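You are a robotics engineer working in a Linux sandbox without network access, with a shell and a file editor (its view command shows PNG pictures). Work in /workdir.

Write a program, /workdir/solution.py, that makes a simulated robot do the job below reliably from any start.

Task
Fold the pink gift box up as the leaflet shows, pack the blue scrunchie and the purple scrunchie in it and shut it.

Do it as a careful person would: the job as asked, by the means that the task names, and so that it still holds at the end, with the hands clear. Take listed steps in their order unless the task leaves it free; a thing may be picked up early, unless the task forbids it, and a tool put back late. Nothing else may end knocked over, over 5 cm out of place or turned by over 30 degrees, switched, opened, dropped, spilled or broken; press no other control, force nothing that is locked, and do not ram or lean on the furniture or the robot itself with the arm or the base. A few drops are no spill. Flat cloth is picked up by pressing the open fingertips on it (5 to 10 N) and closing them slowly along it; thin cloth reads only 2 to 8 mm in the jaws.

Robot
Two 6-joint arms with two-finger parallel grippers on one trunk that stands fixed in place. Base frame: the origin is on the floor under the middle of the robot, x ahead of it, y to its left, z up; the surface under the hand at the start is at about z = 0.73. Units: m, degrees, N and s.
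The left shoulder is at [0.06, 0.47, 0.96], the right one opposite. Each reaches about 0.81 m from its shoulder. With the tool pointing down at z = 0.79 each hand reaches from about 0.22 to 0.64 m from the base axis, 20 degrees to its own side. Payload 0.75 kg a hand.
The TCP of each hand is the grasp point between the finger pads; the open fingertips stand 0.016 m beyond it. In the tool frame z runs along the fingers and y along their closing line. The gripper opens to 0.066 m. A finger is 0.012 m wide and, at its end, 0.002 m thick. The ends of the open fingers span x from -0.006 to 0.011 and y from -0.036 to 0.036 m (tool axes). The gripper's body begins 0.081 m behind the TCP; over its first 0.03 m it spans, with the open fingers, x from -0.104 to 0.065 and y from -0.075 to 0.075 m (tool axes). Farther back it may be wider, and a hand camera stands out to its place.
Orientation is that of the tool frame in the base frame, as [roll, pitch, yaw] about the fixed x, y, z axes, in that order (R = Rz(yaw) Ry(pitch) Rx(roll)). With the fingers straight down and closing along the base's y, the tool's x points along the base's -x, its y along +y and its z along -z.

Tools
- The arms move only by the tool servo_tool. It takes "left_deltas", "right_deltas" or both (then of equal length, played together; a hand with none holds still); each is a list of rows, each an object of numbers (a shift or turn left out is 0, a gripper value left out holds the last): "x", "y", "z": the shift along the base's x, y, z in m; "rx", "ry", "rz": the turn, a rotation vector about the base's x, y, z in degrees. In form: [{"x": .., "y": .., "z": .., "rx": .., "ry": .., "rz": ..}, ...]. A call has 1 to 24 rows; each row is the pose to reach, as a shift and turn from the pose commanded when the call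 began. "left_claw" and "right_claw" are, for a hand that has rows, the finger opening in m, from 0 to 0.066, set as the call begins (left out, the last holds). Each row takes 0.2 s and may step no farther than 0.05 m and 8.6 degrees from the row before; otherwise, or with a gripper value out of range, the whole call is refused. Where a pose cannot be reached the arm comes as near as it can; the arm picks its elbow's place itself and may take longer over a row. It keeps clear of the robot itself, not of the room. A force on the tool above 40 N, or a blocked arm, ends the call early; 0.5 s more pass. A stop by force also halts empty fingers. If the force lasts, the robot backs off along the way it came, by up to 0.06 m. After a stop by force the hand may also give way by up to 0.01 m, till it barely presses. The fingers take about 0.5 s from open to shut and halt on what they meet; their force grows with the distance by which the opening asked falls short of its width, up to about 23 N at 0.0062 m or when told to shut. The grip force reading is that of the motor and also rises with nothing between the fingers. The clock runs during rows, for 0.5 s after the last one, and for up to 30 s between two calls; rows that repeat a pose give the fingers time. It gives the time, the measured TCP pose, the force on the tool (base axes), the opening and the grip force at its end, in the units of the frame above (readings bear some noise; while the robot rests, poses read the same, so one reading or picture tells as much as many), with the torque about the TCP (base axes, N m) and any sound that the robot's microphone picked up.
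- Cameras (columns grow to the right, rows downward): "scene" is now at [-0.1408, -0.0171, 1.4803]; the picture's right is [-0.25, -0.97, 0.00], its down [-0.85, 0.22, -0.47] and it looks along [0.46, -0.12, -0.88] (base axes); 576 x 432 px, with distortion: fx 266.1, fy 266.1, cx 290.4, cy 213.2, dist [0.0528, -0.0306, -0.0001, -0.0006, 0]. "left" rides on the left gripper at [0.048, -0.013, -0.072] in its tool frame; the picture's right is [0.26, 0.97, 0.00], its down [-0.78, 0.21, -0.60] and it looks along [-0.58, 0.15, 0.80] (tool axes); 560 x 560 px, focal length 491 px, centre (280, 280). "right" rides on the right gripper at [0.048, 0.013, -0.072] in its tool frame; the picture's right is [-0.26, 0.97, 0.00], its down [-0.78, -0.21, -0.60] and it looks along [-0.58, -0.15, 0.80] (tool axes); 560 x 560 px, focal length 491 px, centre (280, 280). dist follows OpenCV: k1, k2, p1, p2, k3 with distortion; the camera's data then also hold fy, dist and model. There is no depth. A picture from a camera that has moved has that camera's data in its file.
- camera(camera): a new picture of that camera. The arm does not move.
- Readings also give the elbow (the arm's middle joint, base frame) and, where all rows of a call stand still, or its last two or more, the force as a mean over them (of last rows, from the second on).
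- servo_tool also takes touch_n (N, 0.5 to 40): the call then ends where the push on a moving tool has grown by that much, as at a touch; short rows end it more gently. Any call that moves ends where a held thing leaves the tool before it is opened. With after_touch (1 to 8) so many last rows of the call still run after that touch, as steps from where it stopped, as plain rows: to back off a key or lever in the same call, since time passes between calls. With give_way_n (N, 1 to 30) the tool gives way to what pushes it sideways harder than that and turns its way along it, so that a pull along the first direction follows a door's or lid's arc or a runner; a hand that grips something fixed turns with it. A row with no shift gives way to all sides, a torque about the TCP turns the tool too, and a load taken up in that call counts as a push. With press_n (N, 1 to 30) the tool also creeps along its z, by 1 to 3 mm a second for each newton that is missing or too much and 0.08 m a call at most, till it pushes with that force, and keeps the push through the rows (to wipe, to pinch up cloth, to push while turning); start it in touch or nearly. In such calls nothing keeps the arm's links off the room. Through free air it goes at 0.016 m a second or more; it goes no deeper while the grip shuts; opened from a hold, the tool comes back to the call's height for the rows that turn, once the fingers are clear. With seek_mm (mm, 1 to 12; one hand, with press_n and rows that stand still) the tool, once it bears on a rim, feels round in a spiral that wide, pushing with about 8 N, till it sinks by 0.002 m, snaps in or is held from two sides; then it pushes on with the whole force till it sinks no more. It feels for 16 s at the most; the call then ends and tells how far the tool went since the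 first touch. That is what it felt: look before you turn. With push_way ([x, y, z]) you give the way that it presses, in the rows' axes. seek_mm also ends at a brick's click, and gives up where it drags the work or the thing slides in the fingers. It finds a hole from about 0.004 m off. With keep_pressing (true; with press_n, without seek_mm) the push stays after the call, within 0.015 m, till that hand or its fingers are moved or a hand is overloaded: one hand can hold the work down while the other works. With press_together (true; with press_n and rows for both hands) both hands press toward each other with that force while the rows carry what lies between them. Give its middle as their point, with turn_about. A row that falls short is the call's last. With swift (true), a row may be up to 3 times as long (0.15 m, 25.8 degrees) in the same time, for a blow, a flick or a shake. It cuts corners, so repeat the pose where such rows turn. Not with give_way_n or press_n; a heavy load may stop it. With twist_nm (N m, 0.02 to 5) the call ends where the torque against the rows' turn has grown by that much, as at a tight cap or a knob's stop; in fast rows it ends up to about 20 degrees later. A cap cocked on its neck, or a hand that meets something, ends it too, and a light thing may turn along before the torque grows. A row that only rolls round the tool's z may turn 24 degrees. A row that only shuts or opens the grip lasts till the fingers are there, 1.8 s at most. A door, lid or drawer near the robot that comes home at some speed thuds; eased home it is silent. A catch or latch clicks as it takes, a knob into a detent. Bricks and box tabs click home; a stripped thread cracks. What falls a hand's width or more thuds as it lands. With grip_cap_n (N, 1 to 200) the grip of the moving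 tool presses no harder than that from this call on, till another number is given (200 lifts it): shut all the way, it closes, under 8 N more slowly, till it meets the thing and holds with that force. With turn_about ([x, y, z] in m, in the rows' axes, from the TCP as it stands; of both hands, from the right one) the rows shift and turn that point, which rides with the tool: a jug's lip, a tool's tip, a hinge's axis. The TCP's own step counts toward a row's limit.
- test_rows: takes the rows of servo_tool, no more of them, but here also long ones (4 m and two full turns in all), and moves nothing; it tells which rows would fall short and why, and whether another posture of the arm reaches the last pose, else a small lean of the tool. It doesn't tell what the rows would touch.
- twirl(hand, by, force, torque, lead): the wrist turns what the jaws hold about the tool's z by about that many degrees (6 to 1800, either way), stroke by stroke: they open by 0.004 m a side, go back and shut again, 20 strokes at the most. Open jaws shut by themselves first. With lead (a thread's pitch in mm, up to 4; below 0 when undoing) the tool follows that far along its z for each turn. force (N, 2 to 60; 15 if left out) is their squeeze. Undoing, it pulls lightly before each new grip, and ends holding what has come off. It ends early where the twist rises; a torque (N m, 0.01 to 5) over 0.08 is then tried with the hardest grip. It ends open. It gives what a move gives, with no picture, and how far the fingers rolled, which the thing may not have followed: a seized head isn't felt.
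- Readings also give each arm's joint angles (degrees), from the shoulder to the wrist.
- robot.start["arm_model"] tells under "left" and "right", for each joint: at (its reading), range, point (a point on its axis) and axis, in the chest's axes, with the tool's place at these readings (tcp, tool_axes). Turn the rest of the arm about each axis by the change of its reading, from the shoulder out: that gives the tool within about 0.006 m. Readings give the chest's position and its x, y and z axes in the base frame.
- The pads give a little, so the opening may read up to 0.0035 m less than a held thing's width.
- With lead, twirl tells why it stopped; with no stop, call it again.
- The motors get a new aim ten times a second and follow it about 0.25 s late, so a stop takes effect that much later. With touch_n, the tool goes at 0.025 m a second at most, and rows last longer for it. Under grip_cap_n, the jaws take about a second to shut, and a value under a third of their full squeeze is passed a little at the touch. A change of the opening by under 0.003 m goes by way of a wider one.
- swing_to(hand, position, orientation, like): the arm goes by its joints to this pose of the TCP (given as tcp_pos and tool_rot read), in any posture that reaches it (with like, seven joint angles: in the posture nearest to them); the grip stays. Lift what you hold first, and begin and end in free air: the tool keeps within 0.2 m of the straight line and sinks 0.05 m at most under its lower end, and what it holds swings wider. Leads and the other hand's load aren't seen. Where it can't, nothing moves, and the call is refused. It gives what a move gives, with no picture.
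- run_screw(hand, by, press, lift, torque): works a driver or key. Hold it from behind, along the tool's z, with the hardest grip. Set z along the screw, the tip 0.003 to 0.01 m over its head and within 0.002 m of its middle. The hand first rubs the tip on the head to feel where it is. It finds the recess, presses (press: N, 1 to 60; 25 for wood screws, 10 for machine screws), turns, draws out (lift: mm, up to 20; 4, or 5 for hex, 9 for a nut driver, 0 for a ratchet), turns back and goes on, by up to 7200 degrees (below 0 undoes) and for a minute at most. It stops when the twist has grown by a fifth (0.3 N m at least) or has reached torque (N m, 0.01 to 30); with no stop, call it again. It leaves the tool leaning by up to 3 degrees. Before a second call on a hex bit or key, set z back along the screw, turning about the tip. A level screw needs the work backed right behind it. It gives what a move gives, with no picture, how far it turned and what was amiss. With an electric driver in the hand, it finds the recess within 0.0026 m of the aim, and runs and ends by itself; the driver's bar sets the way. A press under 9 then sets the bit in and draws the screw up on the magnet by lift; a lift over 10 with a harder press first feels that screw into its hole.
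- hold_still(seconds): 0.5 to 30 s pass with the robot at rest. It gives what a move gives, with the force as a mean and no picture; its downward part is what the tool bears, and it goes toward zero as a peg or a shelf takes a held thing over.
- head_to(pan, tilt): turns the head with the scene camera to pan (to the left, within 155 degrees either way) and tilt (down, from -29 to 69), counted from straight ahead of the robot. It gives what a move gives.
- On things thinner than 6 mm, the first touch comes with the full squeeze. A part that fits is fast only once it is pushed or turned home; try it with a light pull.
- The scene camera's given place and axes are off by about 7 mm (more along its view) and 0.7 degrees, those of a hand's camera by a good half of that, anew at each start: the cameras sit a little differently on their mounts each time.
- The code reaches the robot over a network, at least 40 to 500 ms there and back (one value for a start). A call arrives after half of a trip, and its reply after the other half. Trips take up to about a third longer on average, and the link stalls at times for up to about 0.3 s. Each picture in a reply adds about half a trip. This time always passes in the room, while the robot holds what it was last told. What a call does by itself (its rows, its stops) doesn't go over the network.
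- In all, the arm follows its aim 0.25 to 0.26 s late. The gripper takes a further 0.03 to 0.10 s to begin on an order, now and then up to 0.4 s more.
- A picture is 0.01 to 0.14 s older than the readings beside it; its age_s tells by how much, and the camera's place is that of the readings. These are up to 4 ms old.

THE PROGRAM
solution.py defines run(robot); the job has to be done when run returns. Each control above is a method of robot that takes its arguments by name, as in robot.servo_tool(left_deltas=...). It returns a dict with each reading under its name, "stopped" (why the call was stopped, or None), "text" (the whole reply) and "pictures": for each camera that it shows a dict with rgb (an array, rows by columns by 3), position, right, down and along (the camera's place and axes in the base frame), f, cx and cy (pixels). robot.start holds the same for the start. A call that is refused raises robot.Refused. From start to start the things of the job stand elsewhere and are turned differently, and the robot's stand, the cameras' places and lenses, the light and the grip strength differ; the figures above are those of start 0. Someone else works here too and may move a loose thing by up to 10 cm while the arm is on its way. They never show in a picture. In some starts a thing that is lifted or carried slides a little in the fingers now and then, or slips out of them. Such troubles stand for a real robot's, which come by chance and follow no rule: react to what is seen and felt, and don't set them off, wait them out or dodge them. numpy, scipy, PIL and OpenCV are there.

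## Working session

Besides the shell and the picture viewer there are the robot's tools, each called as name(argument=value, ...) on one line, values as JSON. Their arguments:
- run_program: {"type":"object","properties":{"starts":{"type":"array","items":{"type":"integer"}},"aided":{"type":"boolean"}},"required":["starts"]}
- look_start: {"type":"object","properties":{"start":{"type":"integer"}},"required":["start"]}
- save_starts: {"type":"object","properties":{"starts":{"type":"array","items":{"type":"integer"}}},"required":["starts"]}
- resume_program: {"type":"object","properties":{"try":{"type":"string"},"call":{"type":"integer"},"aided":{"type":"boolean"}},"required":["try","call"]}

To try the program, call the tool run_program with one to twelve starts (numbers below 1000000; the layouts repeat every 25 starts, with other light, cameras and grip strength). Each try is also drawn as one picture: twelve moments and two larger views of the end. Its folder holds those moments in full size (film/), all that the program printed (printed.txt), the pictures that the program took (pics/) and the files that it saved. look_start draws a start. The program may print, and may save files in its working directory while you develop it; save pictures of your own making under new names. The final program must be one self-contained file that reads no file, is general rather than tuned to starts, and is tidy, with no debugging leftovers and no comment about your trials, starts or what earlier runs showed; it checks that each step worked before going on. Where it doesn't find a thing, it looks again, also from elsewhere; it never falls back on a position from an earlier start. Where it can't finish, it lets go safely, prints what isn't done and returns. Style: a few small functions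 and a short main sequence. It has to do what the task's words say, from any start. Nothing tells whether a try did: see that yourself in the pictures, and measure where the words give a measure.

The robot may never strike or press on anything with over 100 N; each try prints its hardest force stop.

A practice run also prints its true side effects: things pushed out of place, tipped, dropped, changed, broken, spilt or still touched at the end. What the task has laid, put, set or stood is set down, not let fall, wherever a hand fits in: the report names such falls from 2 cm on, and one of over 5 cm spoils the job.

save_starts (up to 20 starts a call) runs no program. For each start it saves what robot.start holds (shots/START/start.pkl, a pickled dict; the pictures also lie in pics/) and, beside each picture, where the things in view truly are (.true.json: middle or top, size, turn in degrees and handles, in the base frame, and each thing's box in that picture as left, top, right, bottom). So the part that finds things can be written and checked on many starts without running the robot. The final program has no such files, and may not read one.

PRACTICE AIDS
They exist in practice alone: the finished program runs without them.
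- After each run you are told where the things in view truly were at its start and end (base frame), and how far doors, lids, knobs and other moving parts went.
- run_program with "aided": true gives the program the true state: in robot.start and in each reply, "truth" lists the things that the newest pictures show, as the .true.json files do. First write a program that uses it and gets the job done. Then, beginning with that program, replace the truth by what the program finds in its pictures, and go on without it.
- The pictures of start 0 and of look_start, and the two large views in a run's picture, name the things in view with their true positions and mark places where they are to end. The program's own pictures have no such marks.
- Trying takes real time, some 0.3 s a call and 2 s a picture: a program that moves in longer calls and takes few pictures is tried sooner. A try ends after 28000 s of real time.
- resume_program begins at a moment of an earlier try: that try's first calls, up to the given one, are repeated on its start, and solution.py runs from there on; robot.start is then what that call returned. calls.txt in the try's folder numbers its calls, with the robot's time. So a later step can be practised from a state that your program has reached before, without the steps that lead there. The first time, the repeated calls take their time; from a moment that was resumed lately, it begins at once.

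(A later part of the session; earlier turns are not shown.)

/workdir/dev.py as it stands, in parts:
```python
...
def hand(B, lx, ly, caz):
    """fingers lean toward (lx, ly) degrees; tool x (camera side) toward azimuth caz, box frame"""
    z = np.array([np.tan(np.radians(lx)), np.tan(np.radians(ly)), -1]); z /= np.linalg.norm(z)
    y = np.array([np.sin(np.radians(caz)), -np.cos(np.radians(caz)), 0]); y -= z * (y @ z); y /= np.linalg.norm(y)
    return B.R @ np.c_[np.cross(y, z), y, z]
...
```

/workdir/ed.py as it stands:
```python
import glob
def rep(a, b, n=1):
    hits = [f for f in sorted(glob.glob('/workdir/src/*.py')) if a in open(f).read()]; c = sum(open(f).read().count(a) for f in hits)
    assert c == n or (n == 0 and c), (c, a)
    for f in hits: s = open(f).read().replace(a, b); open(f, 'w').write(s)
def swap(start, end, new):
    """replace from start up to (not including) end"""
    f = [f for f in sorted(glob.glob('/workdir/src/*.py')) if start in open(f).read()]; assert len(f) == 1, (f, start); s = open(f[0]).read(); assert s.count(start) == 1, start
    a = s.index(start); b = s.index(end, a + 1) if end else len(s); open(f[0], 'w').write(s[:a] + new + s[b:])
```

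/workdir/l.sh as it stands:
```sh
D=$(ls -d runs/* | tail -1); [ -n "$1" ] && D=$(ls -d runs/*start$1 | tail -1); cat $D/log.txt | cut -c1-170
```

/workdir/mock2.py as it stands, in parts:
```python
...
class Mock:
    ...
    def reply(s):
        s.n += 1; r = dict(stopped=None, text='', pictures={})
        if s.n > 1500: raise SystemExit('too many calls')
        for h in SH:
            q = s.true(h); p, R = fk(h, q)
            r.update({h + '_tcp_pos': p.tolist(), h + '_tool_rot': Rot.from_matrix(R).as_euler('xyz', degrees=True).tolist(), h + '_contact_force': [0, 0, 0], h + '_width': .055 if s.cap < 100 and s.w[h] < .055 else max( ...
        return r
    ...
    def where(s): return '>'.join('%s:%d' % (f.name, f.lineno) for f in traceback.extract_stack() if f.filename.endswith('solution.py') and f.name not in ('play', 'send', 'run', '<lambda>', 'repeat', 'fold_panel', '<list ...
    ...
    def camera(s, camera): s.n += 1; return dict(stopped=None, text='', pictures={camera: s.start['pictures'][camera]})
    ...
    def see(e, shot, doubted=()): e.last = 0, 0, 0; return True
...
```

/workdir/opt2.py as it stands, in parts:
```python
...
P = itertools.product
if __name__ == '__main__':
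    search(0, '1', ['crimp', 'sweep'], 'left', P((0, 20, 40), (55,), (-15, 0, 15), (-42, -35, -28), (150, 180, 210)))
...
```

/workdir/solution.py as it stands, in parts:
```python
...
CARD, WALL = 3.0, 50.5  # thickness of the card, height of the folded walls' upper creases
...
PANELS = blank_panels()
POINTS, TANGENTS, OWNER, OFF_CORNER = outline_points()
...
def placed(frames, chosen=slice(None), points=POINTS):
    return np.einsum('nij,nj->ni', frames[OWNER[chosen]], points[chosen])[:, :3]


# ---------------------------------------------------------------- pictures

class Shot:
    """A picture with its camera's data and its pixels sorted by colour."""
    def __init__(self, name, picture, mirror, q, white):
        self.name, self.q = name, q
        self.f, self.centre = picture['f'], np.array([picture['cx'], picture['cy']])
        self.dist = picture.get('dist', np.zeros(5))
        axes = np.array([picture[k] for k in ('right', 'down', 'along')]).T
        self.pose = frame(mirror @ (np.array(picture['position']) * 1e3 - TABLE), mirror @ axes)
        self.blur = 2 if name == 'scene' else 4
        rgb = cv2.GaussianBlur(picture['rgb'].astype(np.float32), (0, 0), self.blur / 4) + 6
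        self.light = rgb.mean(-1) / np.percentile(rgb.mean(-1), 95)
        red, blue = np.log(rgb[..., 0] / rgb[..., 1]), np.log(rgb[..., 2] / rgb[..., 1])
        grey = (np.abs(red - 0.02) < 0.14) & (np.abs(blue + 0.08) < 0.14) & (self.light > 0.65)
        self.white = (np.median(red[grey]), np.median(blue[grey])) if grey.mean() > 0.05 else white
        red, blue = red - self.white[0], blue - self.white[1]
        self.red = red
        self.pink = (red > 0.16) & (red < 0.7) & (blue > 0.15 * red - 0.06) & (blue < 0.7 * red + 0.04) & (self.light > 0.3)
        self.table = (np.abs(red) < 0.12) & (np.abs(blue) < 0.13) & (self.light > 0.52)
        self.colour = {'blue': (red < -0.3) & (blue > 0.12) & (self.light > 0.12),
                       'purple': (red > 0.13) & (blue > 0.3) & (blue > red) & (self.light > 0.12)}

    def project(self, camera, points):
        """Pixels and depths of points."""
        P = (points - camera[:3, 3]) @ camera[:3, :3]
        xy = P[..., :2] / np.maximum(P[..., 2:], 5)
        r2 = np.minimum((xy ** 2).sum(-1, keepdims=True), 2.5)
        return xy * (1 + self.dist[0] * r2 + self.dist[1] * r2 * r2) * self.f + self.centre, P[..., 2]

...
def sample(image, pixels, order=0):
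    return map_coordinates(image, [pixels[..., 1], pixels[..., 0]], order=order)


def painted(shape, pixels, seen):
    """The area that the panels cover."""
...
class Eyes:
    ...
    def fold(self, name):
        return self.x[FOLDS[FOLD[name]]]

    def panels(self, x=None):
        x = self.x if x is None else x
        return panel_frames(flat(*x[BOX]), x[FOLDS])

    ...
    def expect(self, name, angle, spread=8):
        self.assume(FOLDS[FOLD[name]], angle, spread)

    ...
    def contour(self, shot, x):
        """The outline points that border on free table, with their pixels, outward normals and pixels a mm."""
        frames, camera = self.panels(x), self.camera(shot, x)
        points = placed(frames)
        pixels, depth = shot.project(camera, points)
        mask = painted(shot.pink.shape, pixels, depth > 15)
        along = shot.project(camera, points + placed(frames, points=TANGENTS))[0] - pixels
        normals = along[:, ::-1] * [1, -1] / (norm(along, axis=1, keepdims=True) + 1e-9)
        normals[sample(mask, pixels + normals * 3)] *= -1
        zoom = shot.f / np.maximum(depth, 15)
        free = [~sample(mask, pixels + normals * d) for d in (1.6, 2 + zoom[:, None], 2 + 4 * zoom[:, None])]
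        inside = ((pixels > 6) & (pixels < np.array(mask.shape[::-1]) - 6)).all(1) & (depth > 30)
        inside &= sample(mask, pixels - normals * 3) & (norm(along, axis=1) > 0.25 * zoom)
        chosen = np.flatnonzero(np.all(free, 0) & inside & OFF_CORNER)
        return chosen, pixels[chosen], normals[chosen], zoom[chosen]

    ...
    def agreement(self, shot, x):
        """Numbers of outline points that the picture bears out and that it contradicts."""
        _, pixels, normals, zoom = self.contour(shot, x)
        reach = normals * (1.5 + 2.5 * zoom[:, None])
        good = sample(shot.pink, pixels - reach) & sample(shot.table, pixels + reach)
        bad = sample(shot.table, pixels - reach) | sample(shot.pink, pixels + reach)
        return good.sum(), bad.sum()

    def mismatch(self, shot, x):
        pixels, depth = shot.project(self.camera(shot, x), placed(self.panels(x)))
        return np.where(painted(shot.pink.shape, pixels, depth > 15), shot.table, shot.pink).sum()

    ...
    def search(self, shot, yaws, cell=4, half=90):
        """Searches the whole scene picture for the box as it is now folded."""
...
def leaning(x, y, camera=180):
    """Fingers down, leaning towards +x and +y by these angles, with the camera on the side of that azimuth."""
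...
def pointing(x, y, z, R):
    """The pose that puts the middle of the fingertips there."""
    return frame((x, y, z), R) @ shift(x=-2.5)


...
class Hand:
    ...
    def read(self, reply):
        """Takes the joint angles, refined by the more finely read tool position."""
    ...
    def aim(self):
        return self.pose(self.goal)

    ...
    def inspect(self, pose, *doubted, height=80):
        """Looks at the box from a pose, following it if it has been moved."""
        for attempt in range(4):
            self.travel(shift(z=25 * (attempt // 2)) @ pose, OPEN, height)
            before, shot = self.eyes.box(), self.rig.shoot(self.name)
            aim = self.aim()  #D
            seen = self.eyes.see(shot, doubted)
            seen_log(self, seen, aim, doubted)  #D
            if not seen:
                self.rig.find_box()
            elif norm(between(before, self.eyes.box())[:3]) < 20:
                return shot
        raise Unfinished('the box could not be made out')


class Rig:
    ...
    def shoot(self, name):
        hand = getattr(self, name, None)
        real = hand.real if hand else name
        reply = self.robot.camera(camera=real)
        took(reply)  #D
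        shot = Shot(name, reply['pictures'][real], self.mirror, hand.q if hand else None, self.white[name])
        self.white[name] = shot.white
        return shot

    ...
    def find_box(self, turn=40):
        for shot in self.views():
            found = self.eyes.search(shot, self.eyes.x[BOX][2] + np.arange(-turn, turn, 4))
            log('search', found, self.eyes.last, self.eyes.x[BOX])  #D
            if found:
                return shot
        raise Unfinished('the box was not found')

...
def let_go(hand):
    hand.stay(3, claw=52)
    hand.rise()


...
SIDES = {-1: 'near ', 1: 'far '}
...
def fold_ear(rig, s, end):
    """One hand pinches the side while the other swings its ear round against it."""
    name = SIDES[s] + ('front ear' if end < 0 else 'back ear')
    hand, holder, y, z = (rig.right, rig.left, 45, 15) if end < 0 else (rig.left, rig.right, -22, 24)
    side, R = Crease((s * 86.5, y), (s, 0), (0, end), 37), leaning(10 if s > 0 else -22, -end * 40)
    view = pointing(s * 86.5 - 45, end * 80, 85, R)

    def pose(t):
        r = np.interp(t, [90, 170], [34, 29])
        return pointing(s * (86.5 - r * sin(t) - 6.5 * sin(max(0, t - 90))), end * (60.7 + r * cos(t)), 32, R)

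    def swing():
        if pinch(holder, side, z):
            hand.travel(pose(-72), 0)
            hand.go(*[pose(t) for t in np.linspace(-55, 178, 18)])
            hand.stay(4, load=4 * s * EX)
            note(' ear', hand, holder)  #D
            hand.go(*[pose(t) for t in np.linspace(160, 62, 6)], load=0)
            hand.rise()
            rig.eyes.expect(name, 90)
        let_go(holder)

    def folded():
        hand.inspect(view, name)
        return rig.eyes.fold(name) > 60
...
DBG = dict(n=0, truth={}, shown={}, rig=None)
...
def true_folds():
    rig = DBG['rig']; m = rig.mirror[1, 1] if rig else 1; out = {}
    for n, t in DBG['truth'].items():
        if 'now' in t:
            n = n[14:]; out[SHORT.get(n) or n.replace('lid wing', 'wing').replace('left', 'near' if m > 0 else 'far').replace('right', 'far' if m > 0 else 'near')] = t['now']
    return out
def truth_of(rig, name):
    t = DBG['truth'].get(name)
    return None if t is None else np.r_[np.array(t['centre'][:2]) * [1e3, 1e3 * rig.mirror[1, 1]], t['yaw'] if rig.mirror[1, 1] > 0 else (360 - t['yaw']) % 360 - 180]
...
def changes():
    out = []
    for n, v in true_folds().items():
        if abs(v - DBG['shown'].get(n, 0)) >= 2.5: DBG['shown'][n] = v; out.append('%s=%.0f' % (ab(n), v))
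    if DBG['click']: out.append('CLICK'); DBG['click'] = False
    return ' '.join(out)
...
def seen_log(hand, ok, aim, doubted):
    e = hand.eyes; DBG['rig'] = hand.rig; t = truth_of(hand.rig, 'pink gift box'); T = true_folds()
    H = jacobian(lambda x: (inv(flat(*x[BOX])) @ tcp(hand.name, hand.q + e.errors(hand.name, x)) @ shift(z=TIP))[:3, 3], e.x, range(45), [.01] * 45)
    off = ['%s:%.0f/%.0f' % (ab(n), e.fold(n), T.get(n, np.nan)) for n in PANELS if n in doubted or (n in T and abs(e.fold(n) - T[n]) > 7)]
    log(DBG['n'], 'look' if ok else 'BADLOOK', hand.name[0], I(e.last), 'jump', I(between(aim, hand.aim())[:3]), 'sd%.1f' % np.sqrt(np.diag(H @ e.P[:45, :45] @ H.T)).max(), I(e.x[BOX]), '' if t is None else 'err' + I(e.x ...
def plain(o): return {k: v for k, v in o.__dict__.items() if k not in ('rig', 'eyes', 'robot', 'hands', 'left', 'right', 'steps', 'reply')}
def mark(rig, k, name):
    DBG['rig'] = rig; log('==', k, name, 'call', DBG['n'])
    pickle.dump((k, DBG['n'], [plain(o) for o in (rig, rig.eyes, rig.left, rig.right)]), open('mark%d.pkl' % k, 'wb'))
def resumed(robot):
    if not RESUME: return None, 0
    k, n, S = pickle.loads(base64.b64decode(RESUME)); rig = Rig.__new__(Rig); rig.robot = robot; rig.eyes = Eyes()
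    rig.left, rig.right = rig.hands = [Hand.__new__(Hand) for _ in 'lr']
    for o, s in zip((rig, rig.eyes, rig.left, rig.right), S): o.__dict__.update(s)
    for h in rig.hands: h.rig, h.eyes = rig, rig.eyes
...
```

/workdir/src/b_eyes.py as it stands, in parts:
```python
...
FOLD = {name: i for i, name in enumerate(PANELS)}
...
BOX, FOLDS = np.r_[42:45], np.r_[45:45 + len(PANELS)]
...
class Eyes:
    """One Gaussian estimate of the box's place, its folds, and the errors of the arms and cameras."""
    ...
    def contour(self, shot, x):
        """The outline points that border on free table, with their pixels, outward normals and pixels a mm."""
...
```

View /workdir/tmp/m.png

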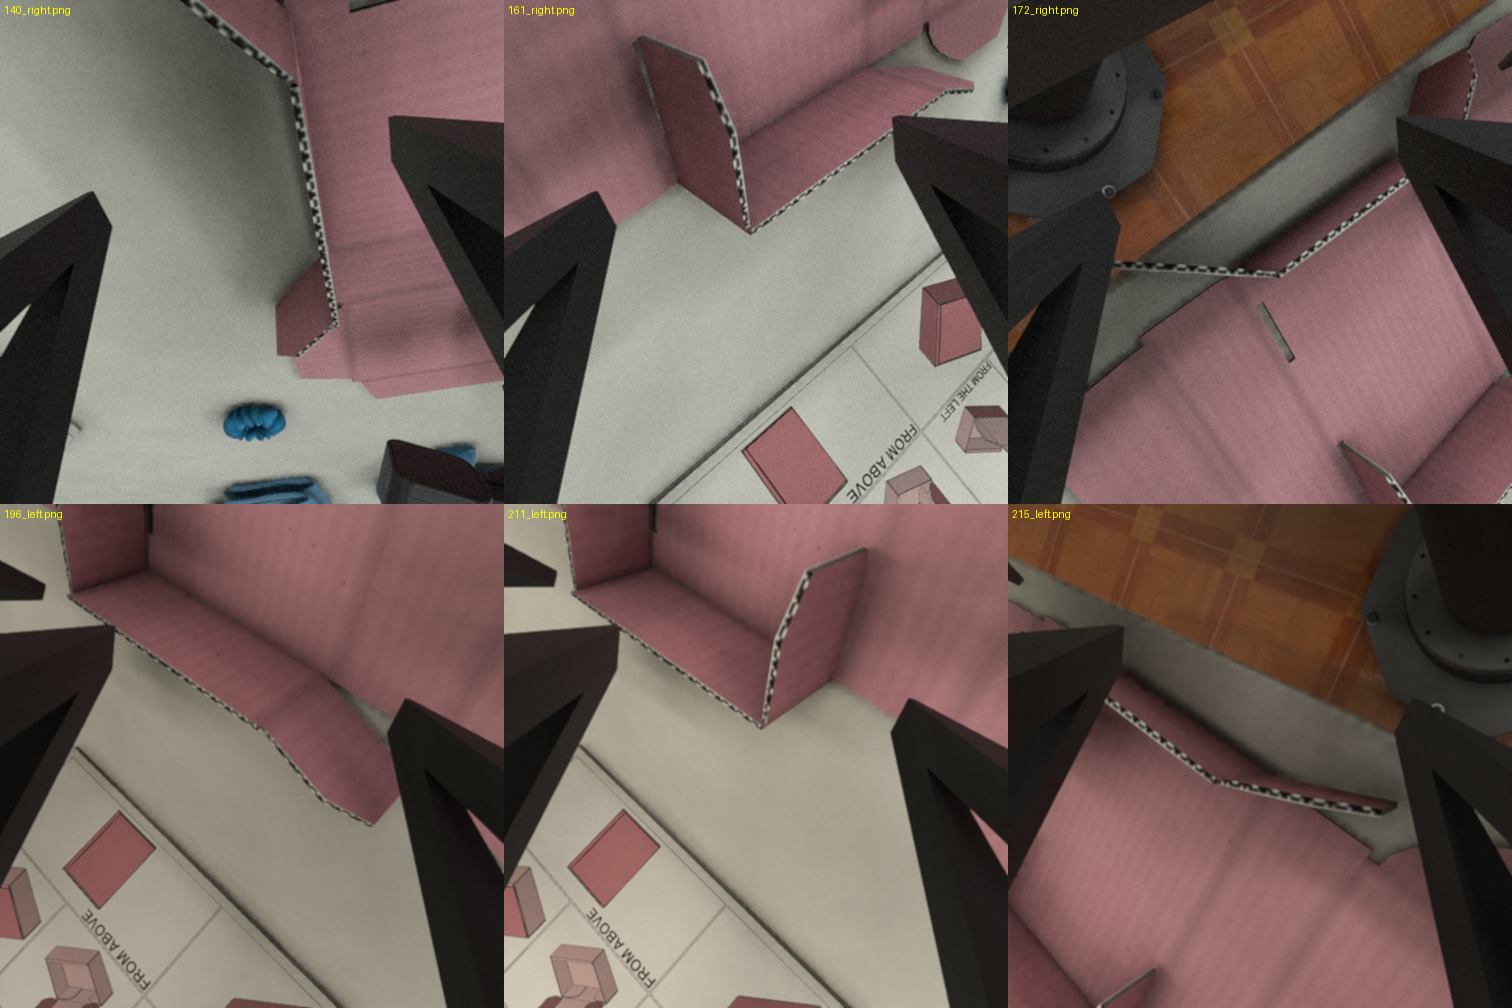

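```bash
cd /workdir; df -h . | tail -1; cat > tmp/e1.py <<'EOF'
from ed import *
rep('''# ---------------------------------------------------------------- pictures
''', '''def facing(frames, eye):
    """Which outline points belong to the faces turned towards the eye."""
    upper = np.einsum('ni,ni->n', eye - frames[:, :3, 3], frames[:, :3, 2]) > CARD / 2
    return upper[OWNER] == (POINTS[:, 2] > 0)


# ---------------------------------------------------------------- pictures
''')
rep('''        self.pink = (red > 0.16) & (red < 0.7) & (blue > 0.15 * red - 0.06) & (blue < 0.7 * red + 0.04) & (self.light > 0.3)
        self.table = (np.abs(red) < 0.12) & (np.abs(blue) < 0.13) & (self.light > 0.52)
''', '''        self.pink = (red > np.interp(self.light, [0.17, 0.2, 0.4], [1, 0.3, 0.16])) & (red < 0.75)
        self.pink &= (blue > 0.15 * red - 0.06) & (blue < 0.7 * red + 0.04)
        self.table = (np.abs(red) < 0.12) & (np.abs(blue) < 0.13) & (self.light > (0.52 if name == 'scene' else 0.38))
''')
rep('''        mask = painted(shot.pink.shape, pixels, depth > 15)
        along =''', '''        shown = facing(frames, camera[:3, 3])
        mask = painted(shot.pink.shape, pixels, shown & (depth > 15))
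        along =''')
rep('''        inside &= sample(mask, pixels - normals * 3) & (norm(along, axis=1) > 0.25 * zoom)
        chosen = np.flatnonzero(np.all(free, 0) & inside & OFF_CORNER)''', '''        inside &= sample(mask, pixels - normals * (2 + 2.5 * zoom[:, None])) & (norm(along, axis=1) > 0.25 * zoom)
        chosen = np.flatnonzero(np.all(free, 0) & inside & shown & OFF_CORNER)''')
rep('''        good = sample(shot.pink, pixels - reach) & sample(shot.table, pixels + reach)
''', '''        good = sample(shot.pink, pixels - reach) & (sample(shot.table, pixels + reach) | sample(shot.table, pixels + 2 * reach))
''')
rep('''        return good.sum(), bad.sum()''', '''        return (good & ~bad).sum(), bad.sum()''')
rep('''        pixels, depth = shot.project(self.camera(shot, x), placed(self.panels(x)))
        return np.where(painted(shot.pink.shape, pixels, depth > 15), shot.table, shot.pink).sum()''', '''        frames, camera = self.panels(x), self.camera(shot, x)
        pixels, depth = shot.project(camera, placed(frames))
        mask = painted(shot.pink.shape, pixels, facing(frames, camera[:3, 3]) & (depth > 15))
        return np.where(mask, shot.table, shot.pink).sum()''')
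rep('''        shot = Shot(name, reply['pictures'][real], self.mirror, hand.q if hand else None, self.white[name])
''', '''        DBG['shot'] = name, reply['pictures'][real], self.mirror, hand.q if hand else None, self.white[name]  #D
        shot = Shot(name, reply['pictures'][real], self.mirror, hand.q if hand else None, self.white[name])
''')
rep('''            aim = self.aim()  #D
            seen = self.eyes.see(shot, doubted)
            seen_log(self, seen, aim, doubted)  #D
''', '''            aim = self.aim(); keep(self.rig, doubted)  #D
            seen = self.eyes.see(shot, doubted)
            seen = seen_log(self, seen, aim, doubted)  #D
''')
rep('''            found = self.eyes.search(shot, self''', '''            keep(self, ())  #D
            found = self.eyes.search(shot, self''')
rep('''*off, changes())
''', '''*off, changes())
    if CHEAT:
        if not ok: e.x, e.P = DBG['before']
        for n in PANELS:
            if n in T and abs(e.fold(n) - T[n]) > 7 and n in doubted: e.expect(n, T[n], 3)
    return ok or CHEAT
def keep(rig, doubted):
    e = rig.eyes; DBG['rig'] = rig; DBG['before'] = e.x.copy(), e.P.copy()
    if KEEP: pickle.dump(dict(shot=DBG['shot'], x=e.x, P=e.P, touched=e.touched, doubted=doubted, folds=true_folds(), box=truth_of(rig, 'pink gift box')), open('look%03d.pkl' % DBG['n'], 'wb'))
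''')
rep('''    view = pointing(s * 86.5 - 45, end * 80, 85, R)
''', '''    view = pointing(-45, end * 95, 125, leaning(0, -end * 32))
''')
rep('''            rig.eyes.expect(name, 90)
        let_go(holder)
''', '''            rig.eyes.expect(name, 90)
        let_go(holder)
        if rig.eyes.fold(SIDES[s] + 'back ear') < 0:
            rig.eyes.expect(SIDES[s] + 'back ear', -25, 12)
''')
EOF
PYTHONPATH=. python3 tmp/e1.py
cat > build.py <<'EOF'
import sys, base64, pickle, glob
src = ''.join(open(f).read() for f in sorted(glob.glob('src/*.py'))); res = ''; last = 99
for a in sys.argv[1:]:
    if a.endswith('.pkl'): res = base64.b64encode(open(a, 'rb').read()).decode(); print('resume at call', pickle.load(open(a, 'rb'))[1])
    elif a[0] != '-': last = int(a)
open('solution.py', 'w').write(src + 'RESUME = %r\nLAST = %d\nCHEAT = %r\nKEEP = %r\n' % (res, last, '-c' in sys.argv, '-n' not in sys.argv))
EOF
python3 build.py -n; (python3 mock2.py 0 12 > tmp/m0.txt &  python3 mock2.py 16 2 > tmp/m1.txt; wait); cat tmp/m0.txt tmp/m1.txt | cut -c1-200
```

```text
/dev/vda        252G  1.9G   80G   3% /
layout 0 485 calls ['benches 390.0 380.0']
   fold_inner_wall/5 | R finger - L finger 12  finish:986>shove:844
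   fold_front/6 | R rail - L rail 10  lift_front:1005
   shut_lid/12 | box left cube 9  fold_lid_over:1188
   shut_lid/12 | box left rail 1  fold_lid_over:1190
layout 12 508 calls ['benches 380.0 380.0', 'clear purple [368. 211.] [372 296]']
   fold_side/1 | left rail plate 15  start:925>crimp:788>level:781>feel:774
   fold_side/1 | joints left 0 [-49.  21. 122.   8.  14.  48.] finish:930>sweep:820
   fold_ear/3 | leaflet left 18  swing:952>travel:624
   fold_inner_wall/5 | R finger - L finger 12  finish:986>shove:844
   fold_front/6 | R rail - L rail 10  lift_front:1005
   shut_lid/12 | box right cube 9  fold_lid_over:1188
   shut_lid/12 | box right rail 1  fold_lid_over:1190
layout 16 525 calls ['benches 380.0 364.0', 'clear purple [ 310. -243.] [ 304 -276]']
   clear_away/0 | joints right 0 [ 42.  22. 131.  -0.  17.   0.] pick:1261
   fold_side/2 | right rail plate 7  start:925>crimp:788>level:781>feel:774
   fold_ear/3 | leaflet right 14  swing:952>travel:624
   fold_ear/4 | leaflet left 3  swing:952>travel:624
   fold_inner_wall/5 | R finger - L finger 12  finish:986>shove:844
   fold_front/6 | R rail - L rail 10  lift_front:1005
   pack/11 | joints right 0 [ 38.  16. 137.   0.  17.   0.] put_in:1323>pick:1261
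   shut_lid/12 | box left cube 9  fold_lid_over:1188
   shut_lid/12 | box left rail 1  fold_lid_over:1190
layout 2 506 calls ['benches 445.0 380.0']
   fold_inner_wall/5 | R finger - L finger 12  finish:986>shove:844
   fold_front/6 | R rail - L rail 10  lift_front:1005
   shut_lid/12 | box left cube 9  fold_lid_over:1188
   shut_lid/12 | box left rail 1  fold_lid_over:1190
```

```bash
cd /workdir; python3 build.py -c
```

```text
(no output)
```

run_program(starts=[0], aided=true)

```text
start 0: the program ran to its end; ended at 707 s after 431 calls; force stops 0; side effects: order box is still touched; order box flap is still touched; picture: runs/049_start0/film.png
truly, at the start (base frame, m): pink gift box middle [0.405, -0.042, 0.731], turned 16.0 degrees; blue scrunchie middle [0.563, 0.213, 0.739], turned -127.0 degrees; pink gift box inside top [0.404, -0.041, 0.733], turned 16.0 degrees; purple scrunchie middle [0.506, -0.358, 0.739], turned -65.0 degrees; pink gift box lid middle [0.357, 0.123, 0.731], turned to -0.0 degrees (shut 90.0, open 0.0); pink gift box lid flap middle [0.336, 0.199, 0.731], turned to 0.0 degrees (shut 90.0, open 0.0); pink gift box left lid wing middle [0.26, 0.098, 0.731], turned to 0.0 degrees (shut 90.0, open 0.0); pink gift box back wall middle [0.38, 0.043, 0.731], turned to -0.0 degrees (shut 90.0, open 0.0); pink gift box inner wall middle [0.445, -0.181, 0.731], turned to -0.0 degrees (shut 90.0, open 0.0); pink gift box right lid wing middle [0.453, 0.154, 0.731], turned to 0.0 degrees (shut 90.0, open 0.0); pink gift box wall top middle [0.437, -0.154, 0.731], turned to -0.0 degrees (shut 90.0, open 0.0); pink gift box left back ear middle [0.274, 0.012, 0.731], turned to 0.0 degrees (shut 90.0, open 0.0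); pink gift box left front ear middle [0.323, -0.159, 0.731], turned to -0.0 degrees (shut 90.0, open 0.0); pink gift box front wall middle [0.429, -0.128, 0.731], turned to -0.0 degrees (shut 90.0, open 0.0); pink gift box right back ear middle [0.487, 0.073, 0.731], turned to 0.0 degrees (shut 90.0, open 0.0); pink gift box left side middle [0.298, -0.073, 0.731], turned to -0.0 degrees (shut 90.0, open 0.0)
truly, at the end (base frame, m): pink gift box middle [0.379, -0.044, 0.731], turned -1.0 degrees; blue scrunchie middle [0.563, 0.213, 0.739], turned -127.0 degrees; pink gift box inside top [0.379, -0.042, 0.733], turned -1.0 degrees; purple scrunchie middle [0.506, -0.358, 0.739], turned -65.0 degrees; pink gift box lid flap middle [0.385, 0.193, 0.751], turned to 74.8 degrees (shut 90.0, open 0.0); pink gift box inner wall middle [0.377, -0.101, 0.757], turned to 97.5 degrees (shut 90.0, open 0.0); pink gift box wall top middle [0.377, -0.105, 0.781], turned to 81.6 degrees (shut 90.0, open 0.0); pink gift box right side middle [0.464, -0.046, 0.756], turned to 91.5 degrees (shut 90.0, open 0.0); pink gift box lid middle [0.383, 0.129, 0.731], turned to -0.0 degrees (shut 90.0, open 0.0); pink gift box right back ear middle [0.438, 0.016, 0.755], turned to 90.1 degrees (shut 90.0, open 0.0); pink gift box left side middle [0.292, -0.041, 0.756], turned to 88.9 degrees (shut 90.0, open 0.0); pink gift box left back ear middle [0.321, 0.017, 0.756], turned to 94.1 degrees (shut 90.0, open 0.0); pink gift box back wall middle [0.381, 0.045, 0.731], turned to 0.1 degrees (shut 90.0, open 0.0); pink gift box right lid wing middle [0.464, 0.129, 0.75], turned to 93.7 degrees (shut 90.0, open 0.0); pink gift box left lid wing middle [0.302, 0.134, 0.75], turned to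 93.7 degrees (shut 90.0, open 0.0); blue shorts middle [0.401, 0.521, 0.748], its own corners (two of the hem, then the upper outer ends) [[0.413, 0.638, 0.76], [0.401, 0.49, 0.731], [0.39, 0.564, 0.732], [0.453, 0.592, 0.766]], the middle of its top edge [0.447, 0.614, 0.732], 30% lying open
truly, parts that move: pink gift box lid turns from 90 (shut) to 0 (open) degrees: -0 at the start, -0.1 to 0.2 on the way, -0 at the end; pink gift box lid flap turns from 90 (shut) to 0 (open) degrees: 0 at the start, 0 to 145 on the way, 74.8 at the end; pink gift box left lid wing turns from 90 (shut) to 0 (open) degrees: 0 at the start, 0 to 172 on the way, 93.7 at the end; pink gift box back wall turns from 90 (shut) to 0 (open) degrees: -0 at the start, -1.1 to 0.2 on the way, 0.1 at the end; pink gift box inner wall turns from 90 (shut) to 0 (open) degrees: -0 at the start, -0 to 148.2 on the way, 97.5 at the end; pink gift box right lid wing turns from 90 (shut) to 0 (open) degrees: 0 at the start, 0 to 172 on the way, 93.7 at the end; pink gift box wall top turns from 90 (shut) to 0 (open) degrees: -0 at the start, -0 to 83.1 on the way, 81.6 at the end; pink gift box left back ear turns from 90 (shut) to 0 (open) degrees: 0 at the start, -77.6 to 172 on the way, 94.1 at the end
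UNFINISHED a pose is out of reach
```

```bash
cd /workdir; sh l.sh | tail -n +17
```

```text
clear purple [ 510.3 -352.2] None
== 1 the first side call 28
30 look r [121 0 0] jump [-2 0 1] sd1.6 [408 -39 17] err[3 3 1] ns:0/-0 
34 pin l[-0 -0 -2] w0.0 F13 
36 look r [100 0 0] jump [-0 0 -0] sd2.2 [409 -39 17] err[4 3 1] 
  felt -1.7 bias 0.0
  felt 0.4 bias 1.7
45  shut r[-2 -0 -0] w58.6 F13 
49  crimp 33 r[-3 0 -1] w54.4 F18 ns=43
54 look r [88 1 0] jump [0 0 0] sd2.8 [408 -39 17] err[3 3 1] ns:19/17 ns=17
60  swept r[0 0 -0] w60.6 F22 nbe=-78 nfe=-75 ns=161
64 look r [98 2 0] jump [-3 0 -0] sd2.1 [410 -37 18] err[4 4 1] ns:87/87 nbe=-38 nfe=-37 ns=87
== 2 the second side call 65
68 look r [131 2 0] jump [0 -0 -0] sd1.2 [410 -37 18] err[4 4 1] 
71  pinch r[-2 0 -0] w2.0 F2 
76 look r [156 1 0] jump [2 0 -0] sd1.2 [379 -40 -0] err[5 3 1] 
78 look r [124 0 0] jump [-0 0 -0] sd1.8 [379 -40 -0] err[5 3 1] fs:0/0 
82 pin l[-1 1 -3] w0.0 F11 
84 look r [124 1 0] jump [1 0 0] sd2.4 [379 -40 -0] err[5 2 1] 
  felt -0.2 bias 1.7
  felt 0.6 bias 2.0
93  shut r[2 0 0] w56.9 F4 
97  crimp 33 r[7 -8 -1] w46.0 F9 fs=36
98 STOP stopped in row 2 (right hand): the held thing left the tool; the commanded pose is now the measured one []
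106 look r [121 0 5] jump [8 6 1] sd2.7 [374 -41 -3] err[5 2 1] fs:13/13 fs=13
112  swept r[1 -0 -0] w59.2 F24 fbe=-78 ffe=-77 fs=161
116 look r [129 1 1] jump [4 3 -1] sd1.9 [371 -41 -4] err[4 3 1] fs:86/86 fbe=-38 ffe=-38 fs=86
== 3 the front ears call 117
121 look r [88 0 0] jump [0 0 0] sd1.7 [371 -41 -4] err[3 3 1] ffe:-39/-38 
124  pinch l[-1 -0 0] w2.0 F-0 fbe=-10 fs=89
128  ear r[3 0 1] w0.0 F-3 l[1 -0 3] w2.2 F-5 ffe=171
134 look r [68 1 1] jump [-4 3 1] sd1.6 [372 -42 -3] err[4 5 1] ffe:90/93 fbe=-21 ffe=93
138 look r [60 1 0] jump [0 0 -0] sd1.5 [372 -43 -3] err[4 4 1] nfe:-37/-37 
141  pinch l[-1 -0 0] w2.0 F3 nbe=-12 ns=91
145  ear r[0 0 2] w0.0 F0 l[-2 -2 0] w2.1 F3 nfe=172
151 look r [60 1 0] jump [1 1 -0] sd1.8 [371 -44 -3] err[3 5 1] nfe:90/94 fbe:-29/-22 nbe=-22 nfe=94 ns=88
== 4 the back ears call 151
155 look l [112 1 1] jump [0 2 0] sd1.3 [371 -45 -3] err[3 4 1] fbe:-23/-22 
158  pinch r[1 0 0] w2.0 F-0 
162  ear l[-0 0 -0] w0.0 F-3 r[2 -0 2] w2.1 F-0 fbe=170
168 look l [99 2 0] jump [-2 -0 1] sd1.4 [371 -46 -4] err[3 1 1] fbe:90/92 fbe=92
172 look l [93 2 0] jump [0 0 -0] sd1.3 [371 -46 -4] err[3 1 1] nbe:-25/-22 
175  pinch r[1 -2 -1] w2.0 F4 nfe=86
179  ear l[-0 0 2] w0.0 F1 r[-2 1 -1] w2.1 F3 nbe=172
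185 look l [97 2 0] jump [1 -1 0] sd1.6 [370 -45 -4] err[3 1 1] nbe:90/94 nbe=94
== 5 the inner wall call 185
189 look r [55 0 1] jump [1 -2 0] sd1.4 [370 -43 -4] err[3 3 1] inner:0/-0 
193 pin l[1 1 -2] w0.0 F10 
195 look r [56 0 0] jump [0 -1 -0] sd1.4 [369 -42 -4] err[2 4 1] 
  felt 0.1 bias 2.0
  felt 0.4 bias 1.9
204  shut r[-2 -1 0] w59.0 F14 
208  crimp 33 r[-1 -3 -1] w55.9 F19 inner=26 top=17
213 look r [57 0 0] jump [-2 -1 -0] sd1.5 [369 -41 -3] err[1 3 1] inner:11/8 inner=8 top=3
219 pin l[-2 1 -2] w0.0 F12 
222  shoved r[3 -0 5] w0.0 F14 inner=148 top=12
229 pin l[0 2 -2] w0.0 F10 inner=76 top=6
232 look r [49 0 0] jump [-1 -1 0] sd1.9 [368 -39 -2] err[1 3 1] inner:78/76 
== 6 the front wall call 232
234 look r [70 2 0] jump [0 -1 -1] sd1.4 [368 -38 -2] err[1 4 1] front:0/0 inner:77/76 
242 look r [69 1 0] jump [-1 -0 0] sd1.8 [368 -38 -2] err[1 3 1] front:13/15 inner:77/73 inner=73 front=15
247  raised r[0 1 3] w66.0 F5 nfe=90 front=90
248  down r[0 1 -1] w58.3 F2 
249  down r[-1 2 -0] w52.7 F4 
250  down r[1 1 2] w47.9 F4 inner=90 nfe=93
251  down r[1 0 0] w43.7 F3 inner=111 top=9 front=85
252 STOP stopped in row 4 (right hand): the held thing left the tool; the commanded pose is now the measured one []
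256  down r[1 0 2] w31.2 F4 inner=127 nfe=90 front=89 ffe=90
257 STOP stopped in row 3 (right hand): the held thing left the tool; the commanded pose is now the measured one []
261  down r[1 -0 4] w24.4 F7 inner=131 top=17
262  down r[1 1 5] w19.3 F11 top=28
263  down r[2 1 5] w13.9 F15 inner=126 top=42
264  pushed r[2 -2 5] w8.2 F20 inner=121 top=58
273  ridge r[-1 -1 2] w8.8 F0 l[-2 2 -1] w0.0 F16 
274  ridge r[-1 -1 2] w8.8 F-0 l[-2 2 -2] w0.0 F22 inner=118 top=62
275  ridge r[-1 -1 2] w9.1 F-1 l[-2 3 -3] w0.0 F25 inner=108 top=72
276  released r[-1 -2 1] w30.0 F-1 l[-2 4 -4] w0.0 F27 inner=97 top=83 CLICK
282 look r [43 1 0] jump [0 0 0] sd2.7 [368 -38 -2] err[1 4 1] front:89/90 inner:97/97 
== 7 the far wing call 282
285 look r [169 14 7] jump [-8 0 0] sd1.1 [374 -36 -1] err[7 6 2] 
288  pinch r[1 -1 -1] w2.0 F2 
293 look r [187 2 0] jump [-3 -1 -0] sd1.1 [383 -38 0] err[6 5 1] 
295 look l [108 1 3] jump [1 -1 -0] sd1.3 [382 -37 0] err[5 6 1] fw:0/0 
300 pin r[0 2 3] w0.0 F13 
302 look l [102 0 0] jump [-1 -1 0] sd1.3 [380 -36 -0] err[3 6 1] 
  felt -1.9 bias 0.0
  felt 0.5 bias 1.9
311  shut l[2 1 0] w56.1 F8 
314  crimp 24 l[-3 4 -5] w35.9 F7 fw=13
319 look l [100 0 0] jump [2 -2 -0] sd1.3 [380 -35 0] err[2 6 1] fw:15/13 
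323  swept l[1 1 4] w49.3 F16 fw=172
327 look l [101 2 2] jump [7 -4 0] sd2.2 [381 -34 2] err[-0 5 1] fbe:84/92 fw:90/94 fw=94
== 8 the near wing call 329
332 look l [49 0 1] jump [-5 -1 -0] sd1.4 [385 -34 2] err[4 5 1] nw:-0/1 fbe:84/92 
336 pin r[-2 3 2] w0.0 F13 fs=92
338 look l [49 0 0] jump [-1 0 -0] sd1.4 [387 -34 2] err[5 5 1] fbe:84/93 
  felt -1.2 bias 1.9
  felt -3.3 bias 3.1
347  shut l[-2 1 -0] w54.4 F14 
351  crimp 31 l[-5 0 -1] w49.0 F20 nw=46
356 look l [48 0 1] jump [-5 1 -0] sd1.4 [390 -36 2] err[5 6 1] nw:16/20 fbe:84/93 nw=20
360  swept l[-1 -0 4] w51.3 F20 nw=172
364 look l [37 0 0] jump [-1 0 0] sd1.7 [393 -35 3] err[8 7 2] nw:90/94 fbe:84/93 nw=94
== 9 the flap call 366
369 look r [155 15 0] jump [4 -0 1] sd1.2 [391 -37 2] err[6 5 1] nw:120/94 
372  pinch r[-1 -0 -1] w2.0 F2 
377 look r [173 31 0] jump [-0 1 -0] sd1.1 [380 -41 0] err[5 4 1] nw:121/94 
379 look l [57 0 0] jump [1 0 0] sd1.4 [380 -41 0] err[5 4 1] flap:0/0 nw:121/94 
383 pin r[1 1 2] w0.0 F14 
385 look l [59 0 0] jump [-3 -1 -0] sd1.8 [381 -40 0] err[2 4 1] nw:121/94 
  felt 0.2 bias 3.1
  felt 0.6 bias 2.9
394  shut l[-1 1 -0] w53.7 F12 
398  crimp 33 l[-1 4 -2] w47.4 F18 flap=46
403 look l [58 0 0] jump [-1 0 0] sd2.1 [382 -40 -0] err[4 5 1] flap:19/20 nw:121/94 flap=20
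409 pin r[-2 1 2] w0.0 F16 
412  shoved l[3 3 1] w0.0 F8 flap=145
419 look l [52 0 0] jump [-1 -0 0] sd2.2 [382 -40 -0] err[4 4 2] flap:75/74 nw:121/94 flap=74
== 10 the back wall call 419
422 look l [60 0 0] jump [0 0 0] sd2.4 [382 -40 -0] err[4 4 2] back:-0/-0 nw:121/94 
427 pin r[0 0 1] w0.0 F15 
429 look l [61 1 0] jump [0 -1 -0] sd2.5 [382 -39 -0] err[3 4 1] nw:121/94 
UNFINISHED a pose is out of reach
```

```bash
cd /workdir; ls runs | tail -2; grep -n "def lift_back" -A16 ops.py e.py | head -50; cat > tmp/rl.py <<'EOF'
"""replay recorded looks: python3 tmp/rl.py run n [n...] -> overlays in tmp/ov.png"""
import sys, pickle, glob, numpy as np, cv2
NS = {}; exec(''.join(open(f).read() for f in sorted(glob.glob('/workdir/src/[ab]_*.py'))), NS); globals().update(NS)
np.set_printoptions(precision=1, suppress=True, linewidth=200)
def load(f):
    d = pickle.load(open(f, 'rb')); e = Eyes(); e.x, e.P, e.touched = d['x'].copy(), d['P'].copy(), d['touched']
    return d, e, Shot(*d['shot'])
def overlay(d, e, shot, x, text=''):
    im = d['shot'][1]['rgb'].copy(); fr, cam = e.panels(x), e.camera(shot, x); px, dep = shot.project(cam, placed(fr))
    for p in px[(dep > 15) & facing(fr, cam[:3, 3])]: cv2.circle(im, tuple(np.round(p).astype(int).tolist()), 1, (255, 255, 0), -1)
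    ch, p, n, z = e.contour(shot, x); r = n * (1.5 + 2.5 * z[:, None])
    bad = sample(shot.table, p - r) | sample(shot.pink, p + r); good = sample(shot.pink, p - r) & (sample(shot.table, p + r) | sample(shot.table, p + 2 * r))
    for q, g, b in zip(p, good, bad): cv2.circle(im, tuple(np.round(q).astype(int).tolist()), 2, (255, 0, 0) if b else (0, 200, 0) if g else (0, 0, 255), -1)
    cv2.putText(im, text, (4, 16), 0, .5, (0, 255, 255), 1); return cv2.copyMakeBorder(im, 0, 560 - im.shape[0], 0, 576 - im.shape[1], 0)
def sheet(ims, out='/workdir/tmp/ov.png', cols=3, scale=.85):
    ims = ims + [ims[0] * 0] * (-len(ims) % min(cols, len(ims))); M = np.vstack([np.hstack(ims[i:i + cols]) for i in range(0, len(ims), cols)])
    cv2.imwrite(out, cv2.resize(M, None, fx=scale, fy=scale, interpolation=cv2.INTER_AREA)[..., ::-1])
if __name__ == '__main__':
    run = sorted(glob.glob('/workdir/runs/%s*' % sys.argv[1]))[-1]; ims = []
    for n in sys.argv[2:]:
        d, e, shot = load('%s/look%03d.pkl' % (run, int(n))); x0 = e.x.copy(); ok = e.see(shot, d['doubted'])
        print(n, ok, e.last, e.x[BOX], {k: (round(x0[FOLDS[FOLD[k]]]), round(e.fold(k)), round(d['folds'].get(k, -999))) for k in PANELS if abs(e.fold(k) - d['folds'].get(k, e.fold(k))) > 4 or k in d['doubted']})
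        ims.append(overlay(d, e, shot, e.x, n))
    sheet(ims)
EOF
python3 tmp/rl.py 049 282 285 327 364 369 429
```

```text
048_start0
049_start0
282 True (43, 1, 0) [368.  -37.9  -2. ] {'front': (90, 89, 90), 'inner': (97, 97, 97), 'near back ear': (90, 90, 94)}
285 True (169, 14, 7) [374.1 -36.5  -1.3] {'near back ear': (90, 90, 94)}
327 True (101, 2, 2) [380.5 -34.2   2.3] {'near back ear': (90, 90, 94), 'far back ear': (85, 84, 92), 'far wing': (90, 90, 94)}
364 True (37, 0, 0) [392.8 -35.4   2.5] {'near back ear': (90, 90, 94), 'near wing': (90, 90, 94), 'far side': (86, 86, 92), 'far back ear': (84, 84, 93)}
369 True (155, 15, 0) [390.5 -36.8   1.6] {'near wing': (90, 120, 94), 'far side': (86, 87, 92)}
429 True (61, 1, 0) [381.7 -39.4  -0.2] {'near front ear': (85, 85, 90), 'near back ear': (90, 90, 94), 'near wing': (121, 121, 94), 'far side': (87, 87, 92)}
```

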